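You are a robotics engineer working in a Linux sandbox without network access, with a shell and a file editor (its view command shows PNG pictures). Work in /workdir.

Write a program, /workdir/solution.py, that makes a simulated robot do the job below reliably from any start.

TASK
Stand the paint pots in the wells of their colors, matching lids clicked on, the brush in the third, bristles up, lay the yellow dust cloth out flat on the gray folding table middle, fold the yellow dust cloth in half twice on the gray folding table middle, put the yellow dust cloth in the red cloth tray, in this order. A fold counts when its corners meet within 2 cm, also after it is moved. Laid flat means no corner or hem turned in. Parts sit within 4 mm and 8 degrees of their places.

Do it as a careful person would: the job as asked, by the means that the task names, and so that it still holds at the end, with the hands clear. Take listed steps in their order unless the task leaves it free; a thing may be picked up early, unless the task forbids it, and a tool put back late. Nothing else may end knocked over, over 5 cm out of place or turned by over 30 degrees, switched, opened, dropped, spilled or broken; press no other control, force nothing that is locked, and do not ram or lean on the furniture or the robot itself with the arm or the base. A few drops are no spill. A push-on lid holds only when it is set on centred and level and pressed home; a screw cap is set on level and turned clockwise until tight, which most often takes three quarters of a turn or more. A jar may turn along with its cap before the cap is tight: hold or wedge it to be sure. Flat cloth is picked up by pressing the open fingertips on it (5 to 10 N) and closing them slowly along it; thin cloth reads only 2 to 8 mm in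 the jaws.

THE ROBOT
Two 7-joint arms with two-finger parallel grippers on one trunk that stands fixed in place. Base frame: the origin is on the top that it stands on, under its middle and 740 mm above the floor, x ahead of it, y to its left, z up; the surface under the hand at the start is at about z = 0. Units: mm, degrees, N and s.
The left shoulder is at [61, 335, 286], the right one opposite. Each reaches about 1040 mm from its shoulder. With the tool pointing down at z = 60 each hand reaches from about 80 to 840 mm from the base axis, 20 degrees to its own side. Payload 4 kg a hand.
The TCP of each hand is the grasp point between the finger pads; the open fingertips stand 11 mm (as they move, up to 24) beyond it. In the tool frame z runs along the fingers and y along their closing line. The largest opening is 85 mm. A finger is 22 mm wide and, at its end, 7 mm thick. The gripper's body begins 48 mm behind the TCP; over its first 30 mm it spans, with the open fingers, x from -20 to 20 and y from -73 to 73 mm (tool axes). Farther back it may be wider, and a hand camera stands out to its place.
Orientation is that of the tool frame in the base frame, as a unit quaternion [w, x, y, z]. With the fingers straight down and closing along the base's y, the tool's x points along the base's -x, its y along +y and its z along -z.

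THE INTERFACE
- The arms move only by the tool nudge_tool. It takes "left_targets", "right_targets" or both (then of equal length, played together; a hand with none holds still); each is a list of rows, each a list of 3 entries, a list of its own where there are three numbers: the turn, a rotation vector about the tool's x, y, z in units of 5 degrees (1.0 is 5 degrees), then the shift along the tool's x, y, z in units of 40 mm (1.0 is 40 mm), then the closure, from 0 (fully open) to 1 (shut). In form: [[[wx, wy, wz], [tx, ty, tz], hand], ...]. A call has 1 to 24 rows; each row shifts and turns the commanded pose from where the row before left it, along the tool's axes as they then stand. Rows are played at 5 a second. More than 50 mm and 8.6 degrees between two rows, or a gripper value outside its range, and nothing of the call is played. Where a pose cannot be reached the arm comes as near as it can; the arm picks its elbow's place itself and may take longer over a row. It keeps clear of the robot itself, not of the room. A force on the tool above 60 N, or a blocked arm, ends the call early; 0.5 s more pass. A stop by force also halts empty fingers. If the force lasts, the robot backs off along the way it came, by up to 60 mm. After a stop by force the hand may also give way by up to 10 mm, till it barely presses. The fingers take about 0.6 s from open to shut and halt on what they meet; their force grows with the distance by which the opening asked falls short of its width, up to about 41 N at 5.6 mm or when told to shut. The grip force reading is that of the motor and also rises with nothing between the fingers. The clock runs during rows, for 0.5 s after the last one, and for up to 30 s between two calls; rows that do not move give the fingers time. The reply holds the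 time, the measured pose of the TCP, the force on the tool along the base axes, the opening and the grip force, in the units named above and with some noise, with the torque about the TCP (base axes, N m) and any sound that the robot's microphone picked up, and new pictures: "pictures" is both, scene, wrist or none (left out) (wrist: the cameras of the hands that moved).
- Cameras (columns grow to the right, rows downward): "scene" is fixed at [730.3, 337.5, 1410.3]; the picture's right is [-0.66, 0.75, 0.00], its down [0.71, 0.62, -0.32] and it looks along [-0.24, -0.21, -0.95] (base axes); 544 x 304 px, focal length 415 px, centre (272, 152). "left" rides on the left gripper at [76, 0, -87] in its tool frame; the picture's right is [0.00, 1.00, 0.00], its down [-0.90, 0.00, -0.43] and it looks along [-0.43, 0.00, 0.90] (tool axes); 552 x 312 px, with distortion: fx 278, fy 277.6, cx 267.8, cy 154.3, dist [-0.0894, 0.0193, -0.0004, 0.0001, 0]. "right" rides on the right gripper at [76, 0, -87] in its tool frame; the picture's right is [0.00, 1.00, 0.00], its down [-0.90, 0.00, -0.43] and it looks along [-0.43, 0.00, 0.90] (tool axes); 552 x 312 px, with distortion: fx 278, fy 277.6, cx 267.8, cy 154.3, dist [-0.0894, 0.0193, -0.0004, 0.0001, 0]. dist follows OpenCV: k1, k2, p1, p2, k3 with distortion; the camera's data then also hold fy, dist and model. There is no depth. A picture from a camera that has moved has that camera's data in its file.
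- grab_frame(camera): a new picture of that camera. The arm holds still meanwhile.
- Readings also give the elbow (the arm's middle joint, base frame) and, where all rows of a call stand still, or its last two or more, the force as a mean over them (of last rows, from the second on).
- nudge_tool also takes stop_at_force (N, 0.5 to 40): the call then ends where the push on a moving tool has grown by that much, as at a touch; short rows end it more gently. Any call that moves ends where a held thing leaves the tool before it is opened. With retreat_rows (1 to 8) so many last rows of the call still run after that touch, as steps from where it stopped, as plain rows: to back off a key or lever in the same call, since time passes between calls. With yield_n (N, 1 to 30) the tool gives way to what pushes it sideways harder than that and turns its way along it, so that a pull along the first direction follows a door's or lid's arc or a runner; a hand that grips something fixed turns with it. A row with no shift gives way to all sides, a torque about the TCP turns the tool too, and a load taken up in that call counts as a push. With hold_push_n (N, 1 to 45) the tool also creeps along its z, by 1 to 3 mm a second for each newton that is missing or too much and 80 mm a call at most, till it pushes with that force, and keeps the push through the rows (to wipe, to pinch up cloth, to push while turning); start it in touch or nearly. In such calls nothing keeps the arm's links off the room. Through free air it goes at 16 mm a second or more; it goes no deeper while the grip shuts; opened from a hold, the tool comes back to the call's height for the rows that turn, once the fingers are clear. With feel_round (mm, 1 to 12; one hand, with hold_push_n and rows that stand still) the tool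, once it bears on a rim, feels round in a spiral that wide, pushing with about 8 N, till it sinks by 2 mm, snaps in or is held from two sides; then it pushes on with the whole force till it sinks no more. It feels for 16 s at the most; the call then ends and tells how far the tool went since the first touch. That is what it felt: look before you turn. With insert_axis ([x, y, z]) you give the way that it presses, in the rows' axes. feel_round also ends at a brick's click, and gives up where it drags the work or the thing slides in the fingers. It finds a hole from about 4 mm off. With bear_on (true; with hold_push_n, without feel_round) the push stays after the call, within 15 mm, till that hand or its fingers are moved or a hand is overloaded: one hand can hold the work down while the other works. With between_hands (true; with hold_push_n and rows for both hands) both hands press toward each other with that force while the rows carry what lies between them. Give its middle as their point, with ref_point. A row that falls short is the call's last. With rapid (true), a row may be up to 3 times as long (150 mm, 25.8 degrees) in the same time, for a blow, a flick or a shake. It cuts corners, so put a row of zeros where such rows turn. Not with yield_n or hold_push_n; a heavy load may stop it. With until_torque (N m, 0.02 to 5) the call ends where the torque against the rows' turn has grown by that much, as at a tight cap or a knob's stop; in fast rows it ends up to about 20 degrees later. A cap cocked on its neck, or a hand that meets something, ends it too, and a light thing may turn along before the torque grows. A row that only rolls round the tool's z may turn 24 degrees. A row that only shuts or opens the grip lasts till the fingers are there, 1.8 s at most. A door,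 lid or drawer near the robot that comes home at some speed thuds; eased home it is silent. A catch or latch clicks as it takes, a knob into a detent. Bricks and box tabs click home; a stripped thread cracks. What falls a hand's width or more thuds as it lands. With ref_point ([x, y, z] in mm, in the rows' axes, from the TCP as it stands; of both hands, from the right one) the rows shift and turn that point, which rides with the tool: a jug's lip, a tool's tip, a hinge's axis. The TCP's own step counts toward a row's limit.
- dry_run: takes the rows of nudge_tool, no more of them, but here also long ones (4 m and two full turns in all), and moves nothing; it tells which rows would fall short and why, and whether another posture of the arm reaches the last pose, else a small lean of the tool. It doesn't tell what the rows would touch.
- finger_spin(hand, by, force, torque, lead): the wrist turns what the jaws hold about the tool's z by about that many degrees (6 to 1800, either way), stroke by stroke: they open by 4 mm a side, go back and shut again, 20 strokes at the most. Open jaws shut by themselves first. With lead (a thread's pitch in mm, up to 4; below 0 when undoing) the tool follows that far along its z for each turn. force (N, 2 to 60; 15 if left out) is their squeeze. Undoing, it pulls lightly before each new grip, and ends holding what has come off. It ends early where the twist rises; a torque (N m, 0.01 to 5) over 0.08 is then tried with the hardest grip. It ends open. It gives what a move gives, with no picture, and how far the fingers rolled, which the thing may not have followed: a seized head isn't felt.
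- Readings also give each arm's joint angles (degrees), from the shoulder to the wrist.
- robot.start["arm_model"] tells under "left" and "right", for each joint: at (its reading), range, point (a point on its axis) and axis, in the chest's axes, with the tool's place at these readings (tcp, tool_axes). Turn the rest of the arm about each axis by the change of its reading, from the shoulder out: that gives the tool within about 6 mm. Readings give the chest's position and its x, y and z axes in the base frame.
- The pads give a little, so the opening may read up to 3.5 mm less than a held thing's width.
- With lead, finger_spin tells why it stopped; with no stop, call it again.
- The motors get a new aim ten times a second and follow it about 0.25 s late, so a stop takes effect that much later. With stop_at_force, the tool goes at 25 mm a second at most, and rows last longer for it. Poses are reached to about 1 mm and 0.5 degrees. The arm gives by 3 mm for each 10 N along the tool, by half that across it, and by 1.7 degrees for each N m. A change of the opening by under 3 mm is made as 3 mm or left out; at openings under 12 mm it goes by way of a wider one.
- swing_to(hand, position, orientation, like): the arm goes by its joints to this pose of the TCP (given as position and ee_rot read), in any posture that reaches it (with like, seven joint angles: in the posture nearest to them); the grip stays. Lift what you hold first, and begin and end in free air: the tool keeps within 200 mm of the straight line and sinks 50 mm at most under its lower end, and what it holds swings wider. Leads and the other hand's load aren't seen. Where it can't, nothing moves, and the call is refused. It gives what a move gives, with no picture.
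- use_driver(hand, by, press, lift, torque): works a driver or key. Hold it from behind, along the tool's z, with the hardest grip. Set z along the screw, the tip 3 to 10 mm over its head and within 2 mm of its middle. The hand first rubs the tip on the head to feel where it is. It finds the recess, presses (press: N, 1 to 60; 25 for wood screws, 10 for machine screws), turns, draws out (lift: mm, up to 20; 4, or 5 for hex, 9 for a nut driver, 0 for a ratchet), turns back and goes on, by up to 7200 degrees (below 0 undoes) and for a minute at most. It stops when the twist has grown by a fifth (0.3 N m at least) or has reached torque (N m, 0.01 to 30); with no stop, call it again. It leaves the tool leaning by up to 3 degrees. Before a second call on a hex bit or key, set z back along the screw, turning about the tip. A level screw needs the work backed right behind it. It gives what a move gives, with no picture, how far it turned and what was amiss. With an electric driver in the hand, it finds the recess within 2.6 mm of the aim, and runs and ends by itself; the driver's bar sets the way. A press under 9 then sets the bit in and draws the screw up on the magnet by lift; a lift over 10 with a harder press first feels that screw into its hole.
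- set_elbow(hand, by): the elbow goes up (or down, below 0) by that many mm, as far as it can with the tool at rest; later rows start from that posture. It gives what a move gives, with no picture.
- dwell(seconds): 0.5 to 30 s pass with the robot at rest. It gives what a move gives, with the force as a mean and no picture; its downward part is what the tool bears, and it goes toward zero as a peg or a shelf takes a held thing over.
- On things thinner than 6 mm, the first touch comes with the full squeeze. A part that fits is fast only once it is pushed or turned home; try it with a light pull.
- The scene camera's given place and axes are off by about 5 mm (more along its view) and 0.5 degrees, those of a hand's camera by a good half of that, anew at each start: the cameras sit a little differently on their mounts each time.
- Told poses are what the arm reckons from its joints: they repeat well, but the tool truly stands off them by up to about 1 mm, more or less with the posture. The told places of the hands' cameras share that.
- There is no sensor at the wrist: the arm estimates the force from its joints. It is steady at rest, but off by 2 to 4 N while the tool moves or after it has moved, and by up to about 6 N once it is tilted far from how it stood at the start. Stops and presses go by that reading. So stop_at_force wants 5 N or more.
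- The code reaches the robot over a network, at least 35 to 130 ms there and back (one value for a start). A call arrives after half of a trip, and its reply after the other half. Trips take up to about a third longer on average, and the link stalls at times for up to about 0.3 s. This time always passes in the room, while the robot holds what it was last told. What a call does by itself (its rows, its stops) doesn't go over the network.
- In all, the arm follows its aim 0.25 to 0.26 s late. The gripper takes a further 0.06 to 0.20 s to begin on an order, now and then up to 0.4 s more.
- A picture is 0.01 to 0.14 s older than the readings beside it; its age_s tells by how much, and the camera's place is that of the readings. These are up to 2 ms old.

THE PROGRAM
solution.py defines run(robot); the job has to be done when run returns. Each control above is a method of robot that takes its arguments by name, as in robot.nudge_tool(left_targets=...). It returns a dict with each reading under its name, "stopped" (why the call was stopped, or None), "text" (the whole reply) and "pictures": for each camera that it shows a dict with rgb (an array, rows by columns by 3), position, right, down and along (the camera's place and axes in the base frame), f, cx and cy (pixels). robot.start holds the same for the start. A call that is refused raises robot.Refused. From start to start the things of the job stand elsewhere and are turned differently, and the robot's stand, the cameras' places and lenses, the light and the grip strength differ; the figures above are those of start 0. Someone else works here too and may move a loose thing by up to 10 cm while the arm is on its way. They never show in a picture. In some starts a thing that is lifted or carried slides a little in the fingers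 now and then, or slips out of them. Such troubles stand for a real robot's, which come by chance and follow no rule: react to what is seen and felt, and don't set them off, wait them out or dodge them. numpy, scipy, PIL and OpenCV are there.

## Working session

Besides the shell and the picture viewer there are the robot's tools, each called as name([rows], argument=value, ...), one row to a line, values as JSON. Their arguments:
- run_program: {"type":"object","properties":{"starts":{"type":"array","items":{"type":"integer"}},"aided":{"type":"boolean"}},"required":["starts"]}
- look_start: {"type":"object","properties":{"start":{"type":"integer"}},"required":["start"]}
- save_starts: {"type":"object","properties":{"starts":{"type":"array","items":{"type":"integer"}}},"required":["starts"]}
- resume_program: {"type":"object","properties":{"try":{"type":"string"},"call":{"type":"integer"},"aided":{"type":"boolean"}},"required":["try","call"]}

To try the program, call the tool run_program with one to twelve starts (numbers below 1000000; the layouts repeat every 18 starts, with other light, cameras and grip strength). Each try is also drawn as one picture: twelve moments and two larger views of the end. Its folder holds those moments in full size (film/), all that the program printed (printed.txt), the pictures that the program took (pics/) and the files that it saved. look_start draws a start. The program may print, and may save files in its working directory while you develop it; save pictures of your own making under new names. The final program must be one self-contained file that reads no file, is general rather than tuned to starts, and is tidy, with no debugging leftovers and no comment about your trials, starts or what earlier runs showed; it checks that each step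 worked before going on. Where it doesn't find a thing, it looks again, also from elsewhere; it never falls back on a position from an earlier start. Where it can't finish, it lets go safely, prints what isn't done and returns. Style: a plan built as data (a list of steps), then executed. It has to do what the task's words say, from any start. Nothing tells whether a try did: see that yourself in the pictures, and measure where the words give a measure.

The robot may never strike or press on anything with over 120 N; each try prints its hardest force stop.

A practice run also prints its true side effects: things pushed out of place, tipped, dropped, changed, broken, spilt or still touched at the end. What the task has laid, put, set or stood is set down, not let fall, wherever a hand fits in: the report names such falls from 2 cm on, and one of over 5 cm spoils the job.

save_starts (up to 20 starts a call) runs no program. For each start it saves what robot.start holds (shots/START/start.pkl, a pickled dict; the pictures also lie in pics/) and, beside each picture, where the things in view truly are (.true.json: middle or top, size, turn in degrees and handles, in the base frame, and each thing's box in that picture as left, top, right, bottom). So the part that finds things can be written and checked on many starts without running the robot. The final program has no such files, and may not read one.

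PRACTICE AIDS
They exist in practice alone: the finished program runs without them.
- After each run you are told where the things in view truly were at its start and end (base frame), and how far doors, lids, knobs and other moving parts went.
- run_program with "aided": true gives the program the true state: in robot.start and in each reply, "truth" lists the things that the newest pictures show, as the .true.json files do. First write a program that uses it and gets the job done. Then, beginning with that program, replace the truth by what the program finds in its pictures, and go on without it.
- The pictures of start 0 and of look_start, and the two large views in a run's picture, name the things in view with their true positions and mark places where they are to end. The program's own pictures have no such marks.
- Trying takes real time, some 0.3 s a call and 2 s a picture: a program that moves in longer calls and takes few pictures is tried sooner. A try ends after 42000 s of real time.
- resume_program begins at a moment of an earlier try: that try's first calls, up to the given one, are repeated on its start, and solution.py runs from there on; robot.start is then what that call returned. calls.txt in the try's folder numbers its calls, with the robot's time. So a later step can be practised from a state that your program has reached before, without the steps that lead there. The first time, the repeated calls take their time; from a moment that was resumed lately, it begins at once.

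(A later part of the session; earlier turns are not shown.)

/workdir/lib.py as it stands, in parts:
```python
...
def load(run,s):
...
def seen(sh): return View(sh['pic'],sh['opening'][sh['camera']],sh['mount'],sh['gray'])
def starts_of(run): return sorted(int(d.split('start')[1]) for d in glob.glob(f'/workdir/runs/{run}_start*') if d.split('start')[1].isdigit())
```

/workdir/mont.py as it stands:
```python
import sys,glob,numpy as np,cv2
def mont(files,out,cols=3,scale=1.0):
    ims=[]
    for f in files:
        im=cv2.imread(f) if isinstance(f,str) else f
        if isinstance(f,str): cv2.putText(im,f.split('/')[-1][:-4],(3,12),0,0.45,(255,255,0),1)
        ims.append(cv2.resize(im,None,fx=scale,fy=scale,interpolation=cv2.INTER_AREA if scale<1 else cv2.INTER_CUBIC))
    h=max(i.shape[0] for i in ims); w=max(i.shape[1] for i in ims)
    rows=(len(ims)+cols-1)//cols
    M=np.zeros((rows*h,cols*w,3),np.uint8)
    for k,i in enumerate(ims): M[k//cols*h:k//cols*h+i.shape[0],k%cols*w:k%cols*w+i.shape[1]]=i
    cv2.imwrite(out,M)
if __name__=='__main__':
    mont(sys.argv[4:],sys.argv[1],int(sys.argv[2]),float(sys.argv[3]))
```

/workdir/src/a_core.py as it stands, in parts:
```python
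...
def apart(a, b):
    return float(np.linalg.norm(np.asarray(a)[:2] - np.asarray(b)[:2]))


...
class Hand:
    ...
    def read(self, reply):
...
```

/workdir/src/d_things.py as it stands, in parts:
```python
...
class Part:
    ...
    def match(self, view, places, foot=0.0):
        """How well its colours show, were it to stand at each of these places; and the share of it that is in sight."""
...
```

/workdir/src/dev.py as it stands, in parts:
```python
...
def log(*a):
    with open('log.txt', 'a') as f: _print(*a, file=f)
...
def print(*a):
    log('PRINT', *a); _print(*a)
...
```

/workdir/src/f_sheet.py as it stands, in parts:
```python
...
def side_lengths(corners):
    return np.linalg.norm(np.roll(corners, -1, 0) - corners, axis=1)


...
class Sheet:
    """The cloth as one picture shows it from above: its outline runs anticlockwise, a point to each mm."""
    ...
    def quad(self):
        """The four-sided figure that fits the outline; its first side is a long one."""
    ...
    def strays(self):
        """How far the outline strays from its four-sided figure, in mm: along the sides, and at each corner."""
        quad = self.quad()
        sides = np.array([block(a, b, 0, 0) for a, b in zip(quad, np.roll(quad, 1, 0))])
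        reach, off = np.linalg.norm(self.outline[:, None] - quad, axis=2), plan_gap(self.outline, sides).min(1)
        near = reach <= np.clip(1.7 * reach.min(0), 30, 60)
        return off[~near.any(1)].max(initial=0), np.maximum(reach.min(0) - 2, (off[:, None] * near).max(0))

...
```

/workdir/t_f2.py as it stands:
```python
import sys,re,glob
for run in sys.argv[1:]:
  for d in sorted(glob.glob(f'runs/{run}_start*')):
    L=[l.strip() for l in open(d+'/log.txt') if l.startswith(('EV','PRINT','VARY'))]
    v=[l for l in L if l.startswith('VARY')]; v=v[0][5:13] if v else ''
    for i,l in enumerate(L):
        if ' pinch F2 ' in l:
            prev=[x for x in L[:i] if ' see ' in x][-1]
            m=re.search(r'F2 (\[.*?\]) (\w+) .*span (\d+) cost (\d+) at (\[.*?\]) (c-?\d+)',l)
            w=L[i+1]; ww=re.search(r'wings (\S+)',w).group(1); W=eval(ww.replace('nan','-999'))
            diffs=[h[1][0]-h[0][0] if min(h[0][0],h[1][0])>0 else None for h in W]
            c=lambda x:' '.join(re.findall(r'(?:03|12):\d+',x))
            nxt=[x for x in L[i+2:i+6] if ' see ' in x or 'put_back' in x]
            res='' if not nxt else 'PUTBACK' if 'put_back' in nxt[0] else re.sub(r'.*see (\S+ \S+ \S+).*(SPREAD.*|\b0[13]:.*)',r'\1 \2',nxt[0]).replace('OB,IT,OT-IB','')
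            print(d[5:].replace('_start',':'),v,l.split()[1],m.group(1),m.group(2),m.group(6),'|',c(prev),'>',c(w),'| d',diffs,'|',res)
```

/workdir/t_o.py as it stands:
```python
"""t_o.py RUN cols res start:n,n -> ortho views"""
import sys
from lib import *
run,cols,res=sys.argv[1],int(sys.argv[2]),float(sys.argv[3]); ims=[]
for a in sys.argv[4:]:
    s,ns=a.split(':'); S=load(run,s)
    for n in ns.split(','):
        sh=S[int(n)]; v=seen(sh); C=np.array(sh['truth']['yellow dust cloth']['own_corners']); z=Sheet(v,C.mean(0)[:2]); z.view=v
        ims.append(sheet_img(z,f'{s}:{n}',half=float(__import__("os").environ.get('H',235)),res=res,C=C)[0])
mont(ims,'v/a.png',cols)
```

```bash
cd /workdir && python3 t_f2.py 028 030 031 | cut -c1-190; for r in 027 028 030 031; do echo $r; grep -h "ALL DONE" runs/${r}_start*/log.txt | grep EV | cut -c1-120; done
```

```text
028:100 (36, 14) 343 [3.9 3.6] rl c60 | 03:3 12:4 > 03:3 12:5 | d [-2, 2] | PUTBACK
028:100 (36, 14) 382 [12.5  3.6] rl c60 | 03:4 12:6 > 03:2 12:9 | d [None, 0] | PUTBACK
028:100 (36, 14) 588 [3.9 3.9] rl c60 | 03:10 12:5 > 03:18 12:3 | d [-3, 6] | PUTBACK
028:100 (36, 14) 630 [4.4 3.9] rl c60 | 03:17 12:3 > 03:19 12:3 | d [None, None] | [171,132,160,146] w3.0 c11.3 SPREAD 24 T[2, 3]  [[7,-6],[-1,1],[22,-8]]
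028:101 (16, 14) 327 [4.8 3.7] rl c45 | 03:4 12:8 > 03:3 12:5 | d [-1, 1] | [167,137,171,139] w1.4 c8.3 SPREAD 13 T[0, 1]  [[6,-5],[-5,-4],[-4,-1]]
028:101 (16, 14) 1171 [4.8 6. ] rl c-15 | 03:12 12:3 > 03:14 12:2 | d [2, -1] | [173,146,170,140] w1.1 c3.7 SPREAD 17 T[0, 1]  [[13,-8],[-2,-5],[3,-6]]
028:103 (36, 14) 816 [3.9 6.4] rl c60 | 03:2 12:3 > 03:3 12:3 | d [-2, 1] | PUTBACK
028:103 (36, 14) 854 [8.1 3.2] rl c60 | 03:2 12:3 > 03:3 12:3 | d [None, None] | [176,139,164,151] w1.3 c10.0 SPREAD 22 T[0, 1]  [[19,-11],[14,-1],[20,1]]
028:103 (36, 14) 1145 [4.4 3.2] rl c60 | 03:2 12:6 > 03:2 12:5 | d [-4, -4] | [173,131,163,148] w1.9 c6.5 SPREAD 17 T[0, 1]  [[8,-1],[-7,8],[-2,7]]
028:104 (16, 14) 455 [3.6 2.8] rl c45 | 03:7 12:5 > 03:8 12:2 | d [-4, -10] | PUTBACK
028:104 (16, 14) 500 [4.4 3.6] rl c45 | 03:8 12:2 > 03:13 12:3 | d [None, None] | [173,129,172,158] w7.1 c19.5 SPREAD 42 T[2, 3]  [[10,-3],[-24,21],[-3,13]]
028:104 (16, 14) 822 [4.8 3.6] rl c45 | 03:8 12:6 > 03:21 12:6 | d [-8, -1] | [164,141,172,161] w2.6 c7.4 SPREAD 35 T[2, 3]  [[10,-4],[-17,7],[16,-5]]
028:106 (16, 14) 608 [4.4 4. ] rl c45 | 03:13 12:5 > 03:17 12:5 | d [8, 0] | PUTBACK
028:106 (16, 14) 654 [4.4 4. ] rl c45 | 03:18 12:4 > 03:20 12:5 | d [-3, None] | [167,143,161,145] w4.9 c5.9 SPREAD 50 T[2, 3]  [[11,-6],[-1,5],[18,37]]
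028:107 (36, 14) 343 [4.3 4.3] rl c60 | 03:3 12:5 > 03:2 12:3 | d [None, -4] | [166,135,172,142] w2.5 c7.2 SPREAD 11 T[0, 1]  [[7,-3],[-1,0],[4,-1]]
028:108 (16, 14) 494 [4.  2.9] lr c15 | 03:5 12:11 > 03:2 12:24 | d [-3, -12] | PUTBACK
028:109 (36, 14) 336 [3.2 3.5] rl c45 | 03:2 12:6 > 03:2 12:19 | d [10, 2] | PUTBACK
028:109 (36, 14) 380 [3.5 3.5] rl c45 | 03:2 12:14 > 03:20 12:14 | d [0, None] | PUTBACK
028:109 (36, 14) 572 [4.5 3.5] rl c45 | 03:3 12:7 > 03:12 12:8 | d [-1, 0] | [168,142,164,139] w2.5 c3.1 SPREAD 17 T[2, 3]  [[8,-4],[-4,-5],[-4,3]]
028:109 (36, 14) 949 [4.8 3.5] rl c45 | 03:4 12:5 > 03:3 12:7 | d [4, 3] | [167,141,169,137] w7.0 c4.6 SPREAD 20 T[2, 3]  [[13,-2],[-3,3],[-6,4]]
028:97 (16, 14) 541 [4.7 5.3] rl c45 | 03:6 12:5 > 03:4 12:3 | d [-13, 1] | [170,145,169,144] w1.1 c5.4 SPREAD 10 T[0, 1]  [[8,-6],[2,-2],[6,-5]]
028:97 (16, 14) 1027 [4.3 4.7] rl c45 | 03:8 12:3 > 03:8 12:3 | d [-2, -1] | [166,143,170,143] w0.9 c2.6 SPREAD 18 T[0, 1]  [[13,-3],[-5,-1],[-3,1]]
028:98 (36, 14) 458 [4.3 3.7] rl c45 | 03:3 12:3 > 03:6 12:3 | d [3, 2] | [169,138,166,143] w1.2 c5.1 SPREAD 16 T[0, 1]  [[13,-5],[-2,-8],[-2,-5]]
028:98 (36, 14) 954 [4.3 4. ] rl c45 | 03:4 12:5 > 03:4 12:4 | d [1, 3] | [168,141,169,143] w0.9 c4.8 SPREAD 13 T[0, 1]  [[11,-6],[-1,-6],[-2,-5]]
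028:99 (16, 14) 454 [4.9 3.4] rl c60 | 03:2 12:7 > 03:2 12:7 | d [None, 0] | [171,143,168,142] w1.5 c5.8 SPREAD 11 T[0, 1]  [[8,-4],[-1,-9],[8,-7]]
028:99 (16, 14) 938 [5.7 3.4] rl c60 | 03:4 12:12 > 03:4 12:16 | d [-5, -2] | [169,139,172,147] w2.6 c8.9 SPREAD 24 T[0, 1]  [[9,-5],[-2,3],[15,-2]]
030:123  540 [4.3 6.5] rl c45 | 03:8 12:4 > 03:5 12:4 | d [10, 3] | PUTBACK
030:124  706 [4.1 3.5] rl c45 | 03:2 12:2 > 03:3 12:2 | d [-4, -1] | [168,144,171,133] w3.9 c8.9 SPREAD 15 T[2, 3]  [[11,-3],[-4,-1],[-1,-1]]
030:125  429 [5.3 3.6] rl c60 | 03:4 12:4 > 03:10 12:3 | d [-1, 6] | PUTBACK
030:125  978 [4.8 3.9] rl c60 | 03:5 12:4 > 03:4 12:3 | d [-3, 4] | PUTBACK
030:128  393 [4.1 4.3] lr c-120 | 03:2 12:4 > 03:2 12:10 | d [-9, 2] | PUTBACK
030:130  1195 [4.9 3.6] rl c45 | 03:5 12:5 > 03:5 12:5 | d [7, -2] | 
030:131  558 [6.7 3.8] rl c-60 | 03:4 12:3 > 03:4 12:3 | d [-5, 0] | [165,139,174,155] w0.9 c17.0 SPREAD 33 T[2, 3]  [[27,-19],[18,-21],[23,-17]]
030:135  830 [6.1 4.5] rl c60 | 03:3 12:2 > 03:3 12:2 | d [None, 1] | PUTBACK
030:136  338 [4.4 6. ] rl c60 | 03:6 12:5 > 03:9 12:6 | d [-9, -2] | [169,127,164,161] w2.6 c13.4 SPREAD 31 T[0, 1]  [[27,-16],[11,-11],[16,-1]]
030:136  780 [6.4 2.8] rl c60 | 03:6 12:3 > 03:5 12:3 | d [-1, -3] | PUTBACK
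030:137  396 [4.7 3.6] rl c45 | 03:9 12:5 > 03:5 12:4 | d [0, None] | [182,136,163,144] w2.3 c12.1 SPREAD 24 T[0, 1]  [[9,-5],[-4,13],[-6,12]]
030:137  876 [4.7 2.9] rl c45 | 03:4 12:5 > 03:5 12:3 | d [1, -13] | PUTBACK
030:139  381 [4.  3.2] rl c60 | 03:5 12:5 > 03:12 12:5 | d [-13, None] | [177,140,170,167] w7.8 c10.3 SPREAD 35 T[0, 1]  [[33,-11],[21,-1],[25,2]]
031:140  389 [4.  3.5] rl c45 | 03:3 12:5 > 03:2 12:14 | d [-9, 2] | [176,140,167,148] w2.6 c8.9 SPREAD 19 T[0, 1]  [[7,-3],[-4,-4],[14,-10]]
031:142  526 [4.4 5.2] rl c45 | 03:5 12:4 > 03:6 12:4 | d [None, 0] | [168,143,168,146] w1.8 c3.3 SPREAD 14 T[0, 1]  [[13,-6],[3,-4],[9,-4]]
031:143  529 [3.6 4. ] rl c60 | 03:8 12:6 > 03:20 12:4 | d [-7, -5] | PUTBACK
031:143  748 [5.1 3.6] lr c-75 | 03:8 12:8 > 03:3 12:29 | d [1, 1] | [166,139,181,133] w14.5 c4.7 SPREAD 69 T[2, 3]  [[61,-33],[5,-13],[2,-12]]
031:143  1106 [5.5 6.5] lr c15 | 03:11 12:13 > 03:8 12:11 | d [1, -1] | [167,140,169,137] w3.2 c2.7 SPREAD 23 T[2, 3]  [[9,-1],[-10,0],[-10,6]]
031:144  702 [4.  4.3] rl c45 | 03:5 12:6 > 03:2 12:18 | d [None, -5] | [178,136,164,143] w3.8 c10.5 SPREAD 23 T[0, 1]  [[8,-5],[5,-13],[17,-14]]
031:144  1046 [4.3 3.3] rl c45 | 03:5 12:3 > 03:19 12:3 | d [-7, -7] | [164,133,173,143] w4.6 c11.4 SPREAD 23 T[0, 1]  [[22,-8],[13,-6],[10,-7]]
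031:145  346 [3.2 4.4] rl c45 | 03:2 12:8 > 03:2 12:10 | d [-1, 4] | PUTBACK
031:147  671 [4.5 3.2] rl c60 | 03:1 12:15 > 03:5 12:15 | d [-2, 3] | [172,142,169,142] w2.2 c8.2 SPREAD 15 T[0, 1]  [[10,0],[-1,-9],[11,-4]]
031:148  654 [3.2 3.6] rl c45 | 03:12 12:2 > 03:22 12:3 | d [-6, -4] | PUTBACK
031:148  918 [3.2 3.6] rl c45 | 03:6 12:4 > 03:16 12:2 | d [-1, -1] | PUTBACK
027
028
EV 428 ALL DONE | n59 open 0.26 top 33 z [5,6,10,13] SPREAD 15 T[0, 1]
EV 671 ALL DONE | n79 open 0.26 top 36 z [5,8,9,12] SPREAD 10 T[2, 3]
EV 648 ALL DONE | n73 open 0.27 top 23 z [5,5,8,8] SPREAD 10 T[0, 1]
EV 1140 ALL DONE | n114 open 0.27 top 20 z [5,5,6,9] SPREAD 12 T[0, 1]
EV 560 ALL DONE | n69 open 0.26 top 21 z [5,5,7,9] SPREAD 11 T[0, 1]
EV 1059 ALL DONE | n114 open 0.26 top 22 z [7,6,7,11] SPREAD 14 T[0, 1]
EV 558 ALL DONE | n73 open 0.26 top 33 z [5,6,8,10] SPREAD 10 T[0, 1]
030
EV 817 ALL DONE | n79 open 0.26 top 32 z [5,8,10,12] SPREAD 11 T[2, 3]
031
EV 655 ALL DONE | n68 open 0.27 top 18 z [5,11,11,12] SPREAD 13 T[0, 1]
EV 777 ALL DONE | n86 open 0.26 top 29 z [5,5,6,11] SPREAD 33 T[0, 1]
```

```bash
cd /workdir && python3 t_lays.py 027 028 030 031 > /tmp/lays.txt; python3 t_l2.py | head -70
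```

```text
425
run
   027 56 {'OK': 18, 'bad': 17, 'trailcorner': 7, 'near': 12, 'pleat': 2}
   028 58 {'OK': 27, 'bad': 11, 'near': 8, 'pleat': 6, 'trailcorner': 6}
   030 76 {'bad': 21, 'pleat': 11, 'OK': 22, 'near': 4, 'trailcorner': 18}
   031 74 {'near': 9, 'bad': 27, 'trailcorner': 17, 'OK': 16, 'pleat': 5}
before open
   ('027', '<.6') 16 {'OK': 6, 'bad': 9, 'pleat': 1}
   ('027', '<.9') 14 {'bad': 4, 'OK': 5, 'near': 4, 'trailcorner': 1}
   ('027', '>=.9') 26 {'OK': 7, 'trailcorner': 6, 'near': 8, 'pleat': 1, 'bad': 4}
   ('028', '<.6') 24 {'OK': 9, 'bad': 9, 'near': 2, 'pleat': 2, 'trailcorner': 2}
   ('028', '<.9') 12 {'near': 1, 'OK': 6, 'pleat': 2, 'trailcorner': 3}
   ('028', '>=.9') 22 {'OK': 12, 'near': 5, 'pleat': 2, 'trailcorner': 1, 'bad': 2}
   ('030', '<.6') 20 {'bad': 13, 'OK': 4, 'pleat': 3}
   ('030', '<.9') 19 {'pleat': 5, 'bad': 3, 'OK': 6, 'near': 1, 'trailcorner': 4}
   ('030', '>=.9') 37 {'OK': 12, 'near': 3, 'trailcorner': 14, 'bad': 5, 'pleat': 3}
   ('031', '<.6') 13 {'near': 1, 'bad': 7, 'pleat': 2, 'OK': 2, 'trailcorner': 1}
   ('031', '<.9') 25 {'near': 4, 'bad': 11, 'trailcorner': 5, 'OK': 5}
   ('031', '>=.9') 36 {'bad': 9, 'trailcorner': 11, 'OK': 9, 'near': 4, 'pleat': 3}
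taut
   (False, 240) 62 {'bad': 38, 'pleat': 4, 'near': 6, 'OK': 7, 'trailcorner': 7}
   (False, 246) 17 {'OK': 7, 'pleat': 4, 'near': 4, 'bad': 2}
   (False, 252) 45 {'OK': 22, 'trailcorner': 6, 'near': 7, 'bad': 2, 'pleat': 8}
   (False, 258) 89 {'OK': 34, 'near': 10, 'trailcorner': 18, 'bad': 20, 'pleat': 7}
   (False, 264) 18 {'trailcorner': 6, 'OK': 4, 'bad': 8}
   (True, 240) 2 {'trailcorner': 2}
   (True, 246) 5 {'near': 1, 'OK': 2, 'bad': 1, 'pleat': 1}
   (True, 252) 8 {'near': 4, 'OK': 1, 'trailcorner': 3}
   (True, 258) 14 {'OK': 5, 'trailcorner': 4, 'near': 1, 'bad': 4}
   (True, 264) 4 {'trailcorner': 2, 'OK': 1, 'bad': 1}
course
   ('lr', -150) 1 {'bad': 1}
   ('lr', -120) 12 {'OK': 5, 'trailcorner': 2, 'near': 1, 'bad': 3, 'pleat': 1}
   ('lr', -90) 14 {'bad': 4, 'OK': 6, 'near': 1, 'pleat': 1, 'trailcorner': 2}
   ('lr', -60) 11 {'OK': 2, 'near': 4, 'bad': 3, 'pleat': 2}
   ('lr', 30) 6 {'bad': 2, 'near': 2, 'OK': 2}
   ('lr', 60) 17 {'OK': 10, 'bad': 2, 'trailcorner': 2, 'near': 2, 'pleat': 1}
   ('lr', 90) 44 {'trailcorner': 15, 'near': 4, 'pleat': 6, 'bad': 12, 'OK': 7}
   ('lr', 120) 5 {'trailcorner': 2, 'OK': 1, 'bad': 2}
   ('lr', 150) 5 {'near': 1, 'pleat': 2, 'trailcorner': 1, 'bad': 1}
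   ('rl', -90) 1 {'OK': 1}
   ('rl', -60) 99 {'bad': 31, 'near': 15, 'OK': 36, 'trailcorner': 11, 'pleat': 6}
   ('rl', -30) 27 {'OK': 10, 'near': 2, 'trailcorner': 6, 'pleat': 3, 'bad': 6}
   ('rl', 0) 4 {'trailcorner': 2, 'pleat': 1, 'OK': 1}
   ('rl', 30) 6 {'OK': 1, 'pleat': 1, 'trailcorner': 4}
   ('rl', 60) 12 {'trailcorner': 1, 'bad': 9, 'OK': 1, 'near': 1}
123 42 rl (2, 3) 240 -15 (310, 210) b 0.83 [-31, -23, -52, 2] -> [-12, -32, -52, 0] 25.0
123 46 lr (0, 1) 257 165 (310, 270) b 0.86 [0, -52, -32, -12] -> [-1, -21, 0, 2] 14.0
123 88 rl (2, 3) 251 -45 (210, 120) b 0.91 [-39, -24, -12, -21] -> [3, -15, -1, -15] 8.0
123 92 rl (2, 3) 263 -45 (210, 120) b 1.0 [3, -15, -1, -15] -> [5, -15, 2, -13] 8.0
125 37 lr (2, 3) 255 -45 (270, 130) b 0.34 [-53, -188, -163, -142] -> [-6, -31, -37, -1] 32.0
126 64 rl (0, 1) 247 -45 (230, 102) b 0.74 [-11, -5, -65, -141] -> [-14, -34, -42, -3] 27.0
126 88 rl (0, 1) 224 -45 (230, 102) b 0.65 [-50, -120, -67, -115] -> [-11, -18, -1, -19] 14.0
128 89 lr (2, 3) 257 30 (270, 70) b 0.96 [-17, -72, -7, -19] -> [-2, -18, 0, -13] 14.0
131 44 rl (3, 0) 309 15 (268, 50) b 0.77 [-5, -34, -33, -104] -> [-3, -36, -2, -8] 22.0
131 48 lr (0, 1) 260 90 (308, 50) b 0.93 [-2, -3, -8, -36] -> [5, -21, -1, 0] 13.0
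135 37 lr (2, 3) 255 -90 (250, 22) b 0.32 [-55, -242, -165, -148] -> [3, -68, -2, -1] 19.0
136 67 rl (2, 3) 262 -60 (272, 102) b 0.77 [-21, -53, -127, -87] -> [-3, -1, -37, -1] 16.0
137 40 rl (2, 3) 247 -30 (270, 180) b 0.33 [-59, -160, -192, -161] -> [-7, -10, -29, 0] 18.0
137 101 lr (2, 3) 254 -105 (290, 150) b 0.94 [-18, 3, -39, 4] -> [-2, 0, -35, 3] 17.0
137 106 rl (2, 3) 260 -30 (270, 180) b 0.95 [-2, 0, -35, 3] -> [3, 2, -30, 3] 21.0
```

```bash
cd /workdir && python3 t_lays.py 022 025 026 027 028 030 031 >/dev/null; cat > t_first.py <<'E'
import pickle,numpy as np,collections
rows=pickle.load(open('lays.pk','rb'))
def sides(C,k):
    a,b=k; nb=lambda x,y:(2*x-y)%4; d=lambda i,j:np.linalg.norm((C[i]-C[j])[:2])
    nom=lambda i,j:273 if {i,j} in ({0,1},{2,3}) else 335
    return [int(round(d(i,j)-nom(i,j))) for i,j in ((a,b),(a,nb(a,b)),(b,nb(b,a)),(nb(a,b),nb(b,a)))]
first={}
for r in rows: first.setdefault((int(r['s'])%18,r['run'],r['s']),r)
for k in sorted(first):
    r=first[k]; adj=(r['k'][0]-r['k'][1])%2
    print(f"L{k[0]} {k[1]}:{k[2]} {r['k']}{r['dist']} {r['held']} s{r['span']} t{r['taut']} c{r['course']} {sides(r['after']['C'],r['k']) if adj else 'diag'} op{r['after']['op']} {r['left']}".replace(', ',',').replace("'",''))
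E
python3 t_first.py
```

```text
L0 025:54 (2,3)(26,35) [2.9,2.9] s243 t263 c-60 [-129,-10,-192,-184] op0.42 LEFT
L0 026:72 (2,3)(25,34) [2.3,2.3] s243 t196 c-45 [-63,-19,2,2] op0.93 
L0 027:90 (2,3)(26,35) [2.3,2.9] s243 t263 c-45 [-80,-19,-208,-199] op0.45 LEFT
L0 028:108 (2,3)(24,35) [2.3,2.3] s243 t196 c-45 [-61,-11,0,1] op0.94 
L0 030:126 (2,3)(26,34) [2.8,2.8] s243 t263 c-45 [-77,-28,-234,-194] op0.42 LEFT
L0 031:144 (2,3)(24,34) [2.3,2.3] s243 t200 c-45 [-68,-12,1,2] op0.94 
L1 022:19 (2,3)(34,35) [2.8,2.8] s243 t255 c-45 [1,-3,-1,-4] op1.0 
L1 026:55 (2,3)(32,34) [3.,3.] s243 t251 c-45 [6,-3,-2,-3] op1.0 
L1 026:73 (2,3)(35,32) [2.4,2.7] s243 t231 c-45 [-15,-7,-1,-1] op0.97 
L1 027:91 (2,3)(33,35) [2.3,2.9] s243 t251 c-45 [4,-5,-3,-3] op1.0 
L1 028:109 (2,3)(34,35) [2.4,2.4] s243 t251 c-45 [6,-4,-1,-3] op1.0 
L1 031:145 (2,3)(36,31) [2.3,2.3] s243 t255 c-45 [6,-1,-3,-3] op1.0 
L2 022:20 (2,3)(33,28) [2.7,2.7] s243 t251 c-45 [3,-6,0,-2] op1.0 
L2 022:38 (2,3)(35,28) [3.,3.] s243 t263 c-45 [3,-6,-1,-4] op1.0 
L2 026:56 (2,3)(34,28) [2.8,2.8] s243 t259 c-45 [6,-5,-1,-3] op1.0 
L2 026:74 (2,3)(34,27) [2.3,2.3] s243 t247 c-45 [-1,-4,0,-2] op1.0 
L2 027:92 (2,3)(35,27) [2.3,2.3] s243 t259 c-45 [5,-3,-1,-3] op1.0 
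L2 030:128 (2,3)(34,27) [2.4,2.4] s243 t255 c-45 [5,-4,-3,-4] op1.0 LEFT
L2 031:146 (2,3)(35,28) [2.9,2.9] s243 t259 c-45 [5,-6,-2,-1] op1.0 
L3 025:57 (2,3)(35,62) [2.7,2.1] s161 t165 c-45 [-20,-4,-7,-63] op0.87 
L3 026:75 (2,3)(33,63) [2.7,2.4] s161 t157 c-75 [-33,-5,-3,-46] op0.87 
L3 027:93 (2,3)(34,63) [2.7,2.3] s161 t149 c-45 [-46,-28,-3,-75] op0.81 
L3 030:129 (0,1)(57,37) [2.7,3.1] s191 t211 c60 [-175,-181,-155,-111] op0.27 
L3 031:147 (0,1)(58,37) [2.5,2.8] s191 t211 c60 [-90,-255,-88,-59] op0.53 LEFT
L4 025:58 (2,3)(34,69) [2.8,3.7] s191 t175 c-45 [-54,-18,-96,-122] op0.64 
L4 026:76 (2,3)(34,50) [2.9,2.6] s150 t170 c-90 [-32,-9,-83,-61] op0.76 
L4 027:94 (2,3)(33,55) [2.3,2.3] s149 t166 c-90 [-48,-6,-145,-124] op0.68 
L4 030:130 (2,3)(34,58) [2.3,3.6] s191 t203 c-45 [-50,-4,-63,-9] op0.89 
L4 031:148 (2,3)(34,56) [2.4,3.2] s191 t199 c-45 [-10,-10,-56,-47] op0.81 
L5 025:77 (2,3)(34,34) [3.8,2.4] s186 t206 c-60 [-24,-91,1,-61] op0.74 
L5 027:95 (2,3)(34,32) [2.4,2.4] s185 t205 c-60 [-30,-51,-63,-82] op0.69 
L5 030:131 (2,3)(34,33) [2.6,1.9] s243 t215 c-60 [-34,-104,-5,-33] op0.77 
L5 031:149 (2,3)(32,33) [3.6,2.7] s186 t206 c-60 [-22,-152,-3,-65] op0.72 
L6 025:78 (2,3)(31,32) [2.5,2.9] s243 t227 c-45 [-12,-82,1,-40] op0.84 
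L6 027:96 (2,3)(33,32) [2.4,2.9] s243 t231 c-45 [-11,-85,0,-44] op0.91 
L6 031:150 (2,3)(33,32) [2.4,2.8] s243 t243 c-45 [2,-73,0,-40] op0.95 
L7 025:61 (2,3)(8,33) [4.6,2.7] s173 t157 c-90 [-181,-95,-167,-63] op0.46 LEFT
L7 026:79 (2,3)(33,34) [1.9,1.9] s173 t140 c-45 [-57,-219,-63,-48] op0.61 
L7 028:97 (2,3)(32,35) [2.8,2.5] s173 t157 c-45 [-96,-135,-13,-61] op0.68 
L7 031:151 (2,3)(32,35) [2.,2.5] s173 t146 c-45 [-79,-177,-53,-87] op0.62 
L8 025:62 (2,3)(33,34) [2.5,2.5] s243 t203 c-45 [-66,-4,-18,-24] op0.81 
L8 026:80 (2,3)(34,33) [2.4,2.4] s243 t196 c-45 [-54,-6,-15,-32] op0.81 
L8 028:98 (2,3)(35,34) [2.5,3.1] s243 t201 c-45 [-57,-8,-12,-23] op0.83 
L9 022:45 (2,3)(33,33) [1.9,2.3] s243 t243 c-105 [-1,-37,2,-16] op0.97 
L9 022:63 (2,3)(33,33) [2.4,2.8] s243 t247 c-105 [-1,-44,1,-10] op0.98 
L9 025:81 (2,3)(33,34) [2.3,2.3] s243 t247 c-105 [2,-40,0,-9] op0.98 
L9 028:99 (2,3)(34,33) [2.7,2.7] s243 t247 c-45 [-3,-41,1,0] op0.94 
L9 030:135 (2,3)(34,33) [2.9,2.6] s243 t255 c-90 [3,-68,-2,-1] op0.91 
L10 022:28 (2,3)(33,34) [2.8,2.8] s243 t255 c-45 [4,-3,0,-4] op1.0 
L10 022:46 (2,3)(32,32) [2.9,2.9] s243 t251 c-45 [4,-4,1,-4] op1.0 
L10 022:64 (2,3)(33,33) [2.9,2.9] s243 t255 c-45 [4,-2,1,-6] op1.0 
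L10 028:100 (2,3)(31,33) [2.3,2.3] s243 t251 c-60 [6,-5,2,-5] op1.0 
L10 030:136 (2,3)(33,33) [2.8,2.4] s243 t251 c-45 [6,-6,-2,-5] op1.0 
L11 025:65 (2,3)(34,35) [2.8,1.6] s243 t231 c-30 [-31,-27,-4,2] op0.92 
L11 027:83 (3,1)(34,35) [2.4,5.1] s304 t324 c-30 diag op0.43 
L11 028:101 (2,3)(34,34) [1.6,2.3] s243 t239 c-30 [0,-5,-2,-1] op1.0 
L11 030:137 (2,3)(34,33) [2.1,1.6] s243 t247 c-30 [-7,-10,-29,0] op0.95 
L12 022:48 (2,3)(32,35) [3.2,2.8] s243 t251 c-45 [3,-3,-2,-1] op1.0 
L13 025:67 (3,0)(33,46) [1.9,3.5] s243 t227 c75 [-188,-26,-73,-189] op0.51 
L13 027:85 (2,3)(56,34) [1.9,2.9] s191 t211 c-45 [4,-5,-1,-3] op1.0 
L13 028:103 (3,0)(34,44) [2.1,4.4] s243 t263 c30 [-273,-167,-136,-219] op0.34 LEFT
L13 030:139 (2,3)(33,33) [2.8,2.5] s243 t263 c-60 [4,-2,-8,-7] op1.0 
L14 022:50 (2,3)(33,35) [2.9,2.9] s225 t225 c-45 [-10,-3,-2,-2] op0.99 
L14 026:68 (2,3)(34,35) [2.7,2.4] s225 t217 c-45 [-5,-2,0,-4] op0.99 
L14 027:86 (3,0)(34,48) [2.4,4.] s191 t191 c-45 [-177,-23,-73,-176] op0.48 
L14 028:104 (3,0)(33,49) [2.4,4.8] s191 t211 c-45 [-168,-62,-91,-126] op0.4 
L14 031:140 (2,3)(31,33) [2.8,2.5] s243 t247 c-60 [0,-9,-2,-3] op0.99 
L15 025:69 (2,3)(33,33) [3.5,2.7] s243 t231 c-45 [-26,-85,-60,-8] op0.78 
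L15 027:87 (2,3)(33,33) [2.7,2.7] s243 t227 c-45 [-17,-50,-33,-38] op0.8 
L15 028:105 (2,3)(33,33) [2.3,2.7] s243 t235 c-45 [-1,-55,-35,-66] op0.76 
L15 030:123 (2,3)(34,33) [2.2,2.9] s243 t251 c-45 [-31,-23,-52,2] op0.83 
L15 031:141 (2,3)(33,33) [2.,2.9] s243 t263 c-45 [-68,-178,-115,-130] op0.49 LEFT
L16 025:70 (2,3)(34,21) [2.8,3.2] s243 t255 c-45 [-36,-36,-100,-2] op0.87 
L16 026:88 (2,3)(33,20) [2.8,2.] s243 t263 c-45 [-8,-9,-10,2] op1.0 
L16 028:106 (2,3)(35,21) [2.7,2.1] s243 t255 c-45 [-11,-5,-55,-2] op0.93 
L16 030:124 (2,3)(35,21) [2.9,1.7] s243 t263 c-45 [-23,-4,-20,-3] op0.98 
L16 031:142 (2,3)(34,22) [2.4,2.] s243 t263 c-45 [-9,-17,-42,-18] op0.97 LEFT
L17 022:35 (2,3)(33,34) [2.7,2.7] s243 t259 c-60 [0,-3,0,-2] op1.0 
L17 022:53 (2,3)(34,35) [2.4,2.4] s243 t251 c-60 [-2,-3,0,0] op1.0 
L17 026:71 (2,3)(34,35) [2.8,2.8] s243 t263 c-60 [1,-58,-4,0] op0.92 
L17 027:89 (2,3)(34,34) [2.3,2.3] s243 t255 c-60 [2,-5,-1,-1] op1.0 
L17 028:107 (2,3)(33,35) [8.4,2.4] s243 t239 c-60 [-1,-8,-1,0] op1.0 
L17 030:125 (2,3)(34,34) [2.8,2.8] s243 t255 c-45 [-6,-31,-37,-1] op0.89 
L17 031:143 (2,3)(32,34) [2.5,2.5] s243 t259 c-45 [-2,-53,-35,-1] op0.88 
```

```bash
cd /workdir && python3 t_o.py 031 5 1.5 141:41,46,50,55,59,63,67,71,75,80,84,88,92,98 143:38 && cp v/a.png v/a1.png && python3 t_o.py 031 5 1.5 150:37,42,44,50,55,57,62,67,72,76,87,94,98,106,111 && cp v/a.png v/a2.png && python3 t_o.py 031 5 1.5 151:38,43,47,52,56,61,65,70,76,82,88,98,104,110 143:42 && cp v/a.png v/a3.png
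```

```text
(no output)
```

View /workdir/v/a1.png

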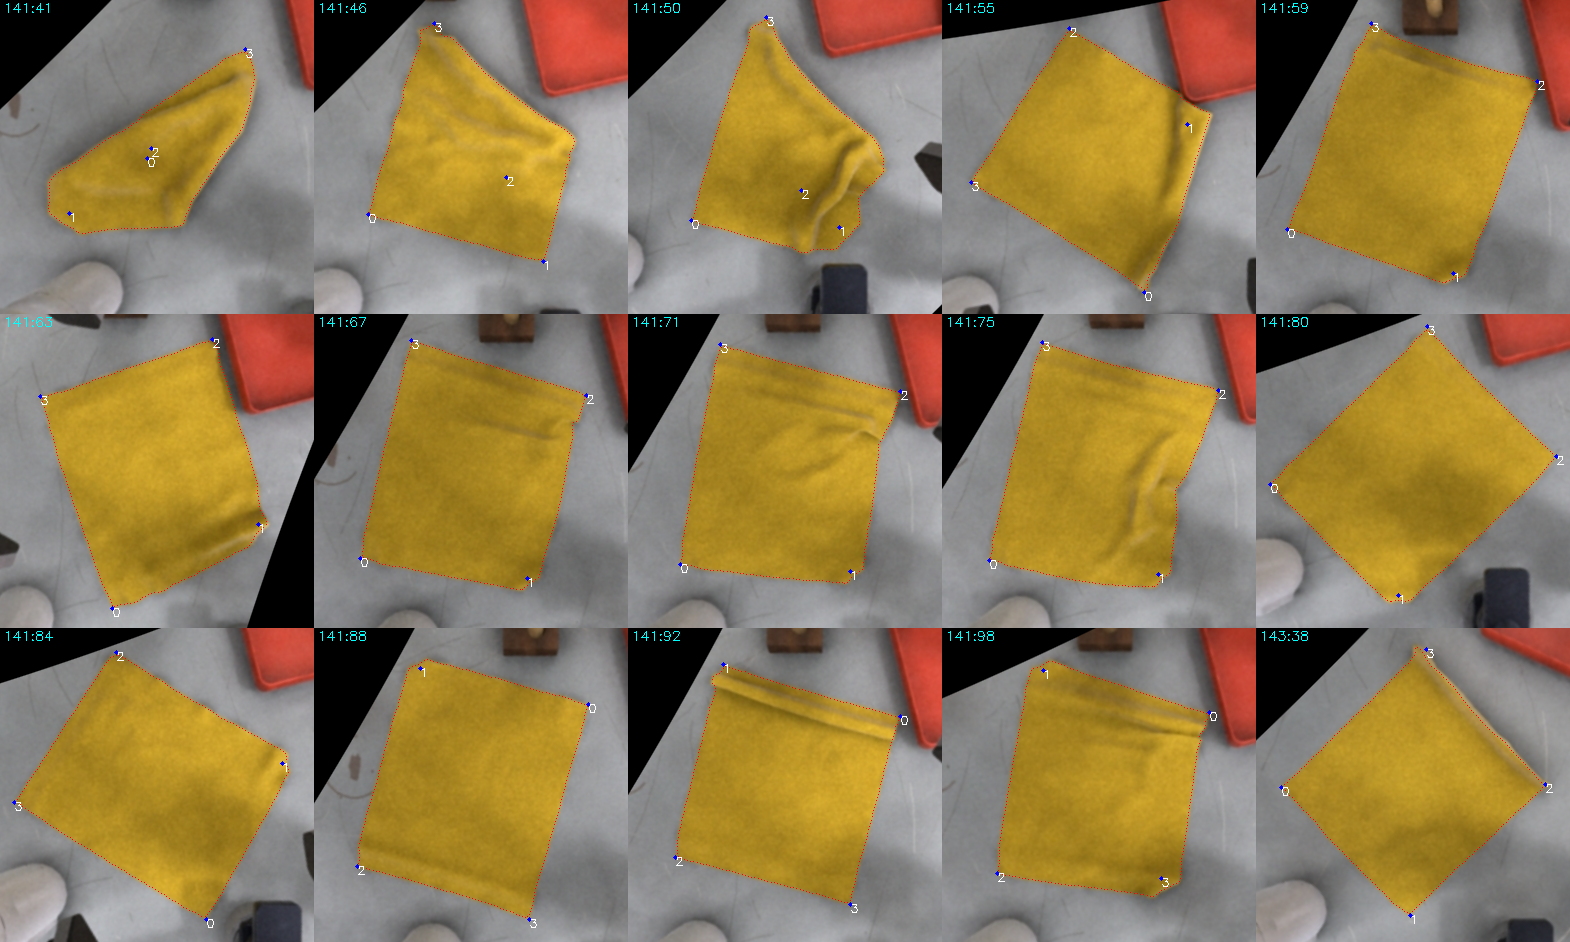

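View /workdir/v/a2.png

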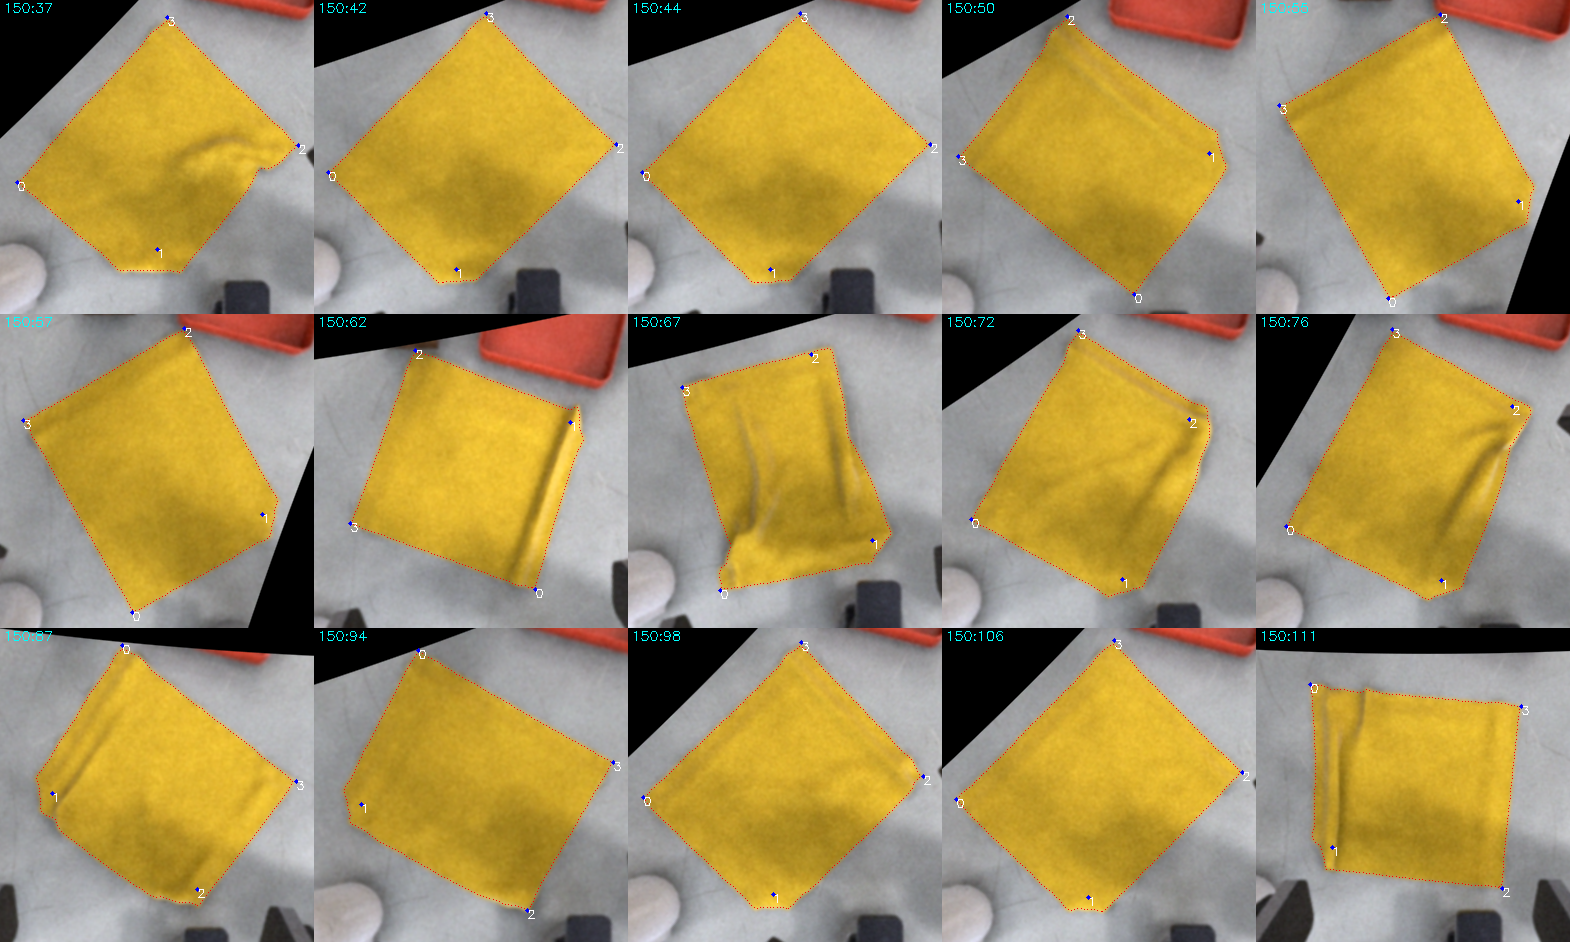

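View /workdir/v/a3.png

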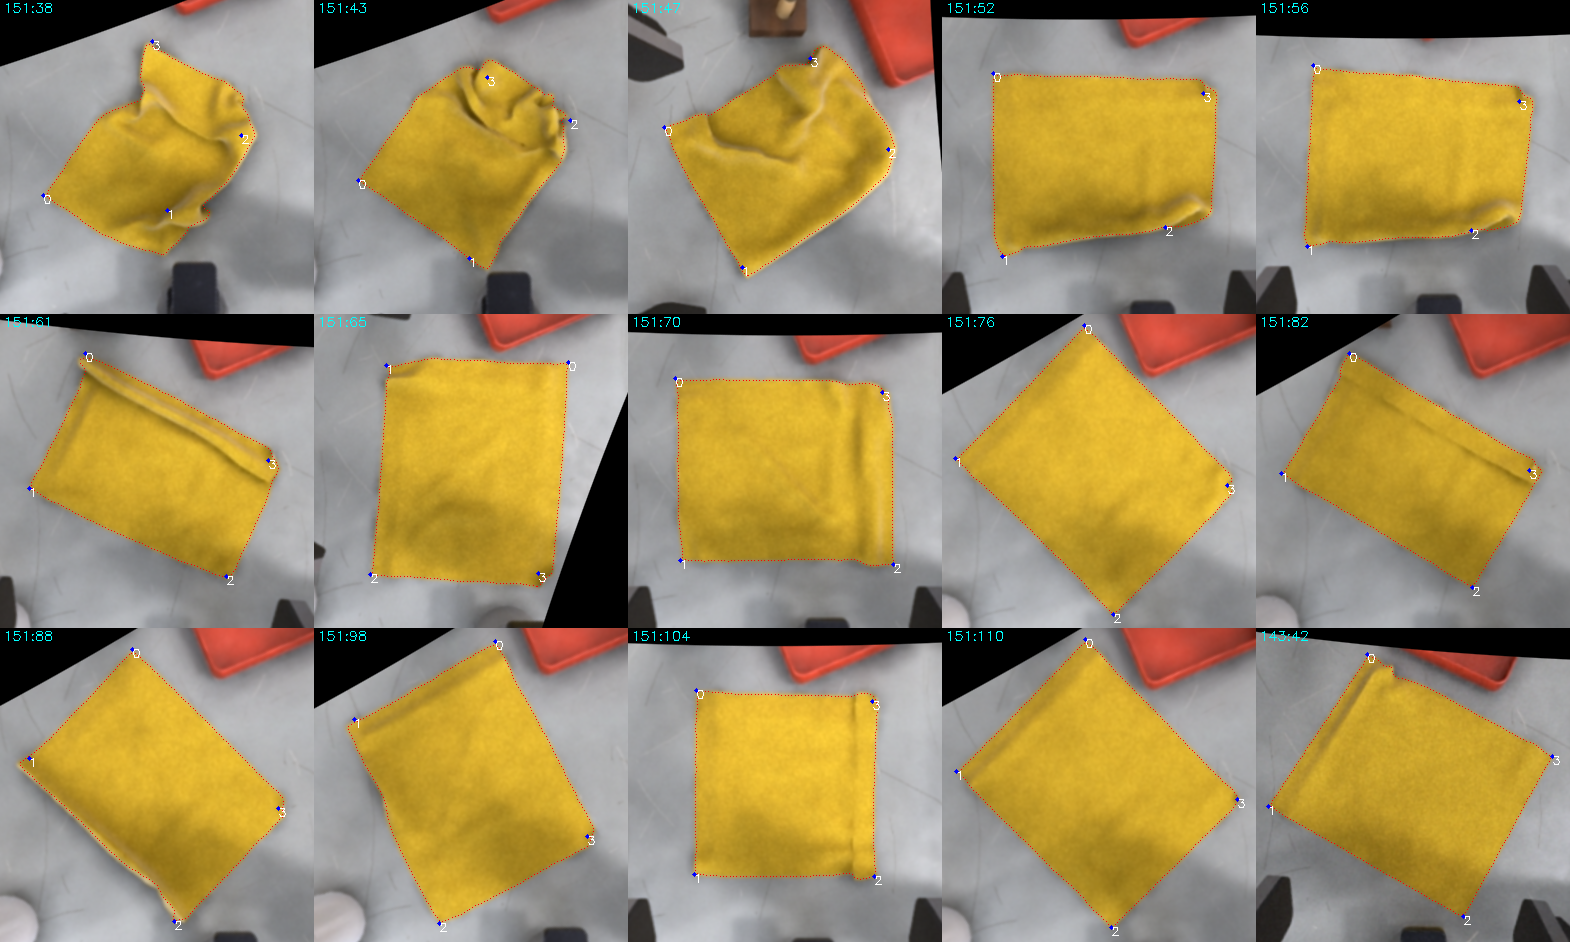

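```bash
cd /workdir && cat > t_tips.py <<'E'
"""history of turned tips: per see-shot, distance of each own corner from the quad corner"""
import sys,re,ast,glob,pickle
from lib import *
out={}
for run in sys.argv[1:]:
  for s in starts_of(run):
    S=load(run,s); L=open(f'runs/{run}_start{s}/log.txt').read().split('\n'); seq=[]
    for l in L:
        m=re.match(r'EV (\d+) see .*\| n(\d+) open ([\d.]+)',l)
        if m:
            n=int(m[2]); sh=S[n]; C=np.array(sh['truth']['yellow dust cloth']['own_corners'])
            if float(m[3])>0.7:
                try: z=Sheet(seen(sh),C.mean(0)[:2])
                except Trouble: continue
                q=z.quad(); fl=z.strays()[1]; j=[np.argmin(np.linalg.norm(q-c[:2],axis=1)) for c in C]
                seq.append(('see',int(m[1]),n,float(m[3]),[round(apart(q[k],c)) for k,c in zip(j,C)],[round(fl[k]) for k in j],C[:,2].round().astype(int).tolist(),z.strays()[0],side_lengths(q)))
            else: seq.append(('see',int(m[1]),n,float(m[3]),None))
        m=re.match(r'EV (\d+) pinch (F\d )?\[([\d. ]+)\] (\w+) o(\d+) (.*?) span',l)
        if m: seq.append(('pinch',m[2] or '',m[6]))
        if l.startswith('EV') and 'put_back' in l: seq.append(('back',))
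    out[run,s]=seq
pickle.dump(out,open('tips.pk','wb'))
E
timeout 560 python3 t_tips.py 026 027 028 030 031; cat > t_tips2.py <<'E'
import pickle
D=pickle.load(open('tips.pk','rb'))
for (run,s),seq in D.items():
    for k in range(4):
        hits=[e for e in seq if e[0]=='see' and e[4] and e[4][k]>17 and e[5][k]>9 and e[7]<9]
        if not hits: continue
        txt=[];on=False
        for e in seq:
            if e is hits[0]: on=True
            if not on: continue
            if e[0]=='see':
                txt.append('?' if not e[4] else f'{e[4][k]}/{e[5][k]}'+(f'z{e[6][k]}' if e[6][k]>3 else '')+(f'(n{e[2]})' if e is hits[0] else ''))
                if e[4] and e[4][k]<9 and e[1]>=hits[-1][1]: break
            elif e[0]=='pinch':
                mine=[x for x in e[2].split() if x.startswith(f'{k}@')]
                txt.append(e[1].strip() or ('H'+mine[0][2:] if mine else 'T'))
            else: txt.append('b')
        print(f'{run}:{s} L{s%18} k{k}',' '.join(txt))
E
python3 t_tips2.py
```

```text
026:71 L17 k1 32/20(n79)
026:79 L7 k1 23/13(n51) 22/13 T 23/14 23/13 T 22/13 21/12 T 22/13
027:83 L11 k1 23/13(n85) 22/12 T 23/13 23/12
027:89 L17 k3 35/20z22(n79) T 36/19z22 T 37/20z21 T 34/21z21 T
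027:90 L0 k2 53/33(n43) T 3/5z10
027:93 L3 k1 22/14(n43) H33 25/16 T 22/13 22/13 T 22/13 22/13 H33 37/3 H17 36/9 H29 34/9 T 4/6
027:96 L6 k1 76/40(n45) T 41/23 T 24/14 T 23/13 23/14 H34 6/5 T 2/3 T 22/12 T 21/12 21/11 T 21/11 21/11 T
028:97 L7 k1 23/13(n44) H15 4/4
028:99 L9 k2 19/14z4(n42) H45 b 6/7
028:105 L15 k1 37/20(n71) 42/21 T 12/12 H21 7/9
030:123 L15 k1 29/19(n84) T 21/12 T 21/12
030:124 L16 k3 26/14z22(n39) T 28/21z21 H8 ? T ? T 8/8
030:125 L17 k3 19/13(n37) T 4/2
030:126 L0 k3 21/12(n92) T 3/4
030:128 L2 k1 48/20(n75) H25 52/25 H27 53/20 T 19/18 21/19 H11 10/11z8 T 12/9z11 T
030:128 L2 k2 18/12(n100) H8
030:129 L3 k3 55/27z14(n48) T 50/25z20 T 51/25z21 T 51/26z21 T 50/26z21 T 50/25z22 T 50/25z22 T 50/26z22 T 48/25z23 T 49/25z23 T 47/25z23 T 48/25z23 T 47/24z23 H21
030:130 L4 k0 38/13(n96) T 6/7
030:130 L4 k3 20/11(n42) T 2/4
030:131 L5 k3 27/12(n87) T 35/2 H22 32/7z4 T 43/22 46/23 H22 44/26z5 T
030:135 L9 k1 22/11(n98) H16 17/11 T 1/2
030:136 L10 k1 31/18z27(n105) 14/8z20 T
030:136 L10 k3 22/10(n106) H29
030:139 L13 k1 27/16(n90) 26/15 H15 3/3
030:139 L13 k3 42/20z6(n90) 43/20z6 T 27/15 T 34/21 T 28/17
031:140 L14 k1 18/12z18(n101) T 18/13z19 T 15/10z18 T
031:141 L15 k1 25/15(n59) H15 25/14 T 25/16 T 21/8 T 27/8 T 26/16 H13 21/12 T 24/14 H15 5/7 H33 28/16 H32
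031:141 L15 k3 37/18(n98) T
031:142 L16 k1 28/19(n38) T 5/7 5/5 T 5/5 F1 ? ? F2 ? ? ? ? ? ? H83 ? T ? H34 ? T 25/14 H14 26/6 H15 59/26 T 29/16 H8 b 23/12
031:145 L1 k3 25/13z23(n101) T
031:147 L3 k1 47/22(n56) 64/27 H35 37/17 T 7/6z5
031:150 L6 k1 46/25(n42) 46/25 H21 46/25 T 43/23 43/22 H16 27/10z7 T 43/24z7 T 47/27z5 T 48/26z5 T 44/24z5 H37 43/22z6 T 46/24z5 T 45/24z5 H20 b 41/23z5 T 45/25z4 45/24z4 H20 39/12z8
031:150 L6 k2 44/13z5(n72) H26 27/2 H24 50/12 T 53/29 T 15/14 H33 5/9
031:151 L7 k2 34/21(n47) T 67/7z5 T 70/8 T 11/8z23 H30 3/1z4
031:151 L7 k3 29/14z16(n52) T 30/14z16 H26 24/12z16 T 28/13z14 H16 19/12z12 T 20/13z13 H17 22/4z18 T 21/12z11 T b 22/11z11 T 20/12z12 H17 8/5z19
```

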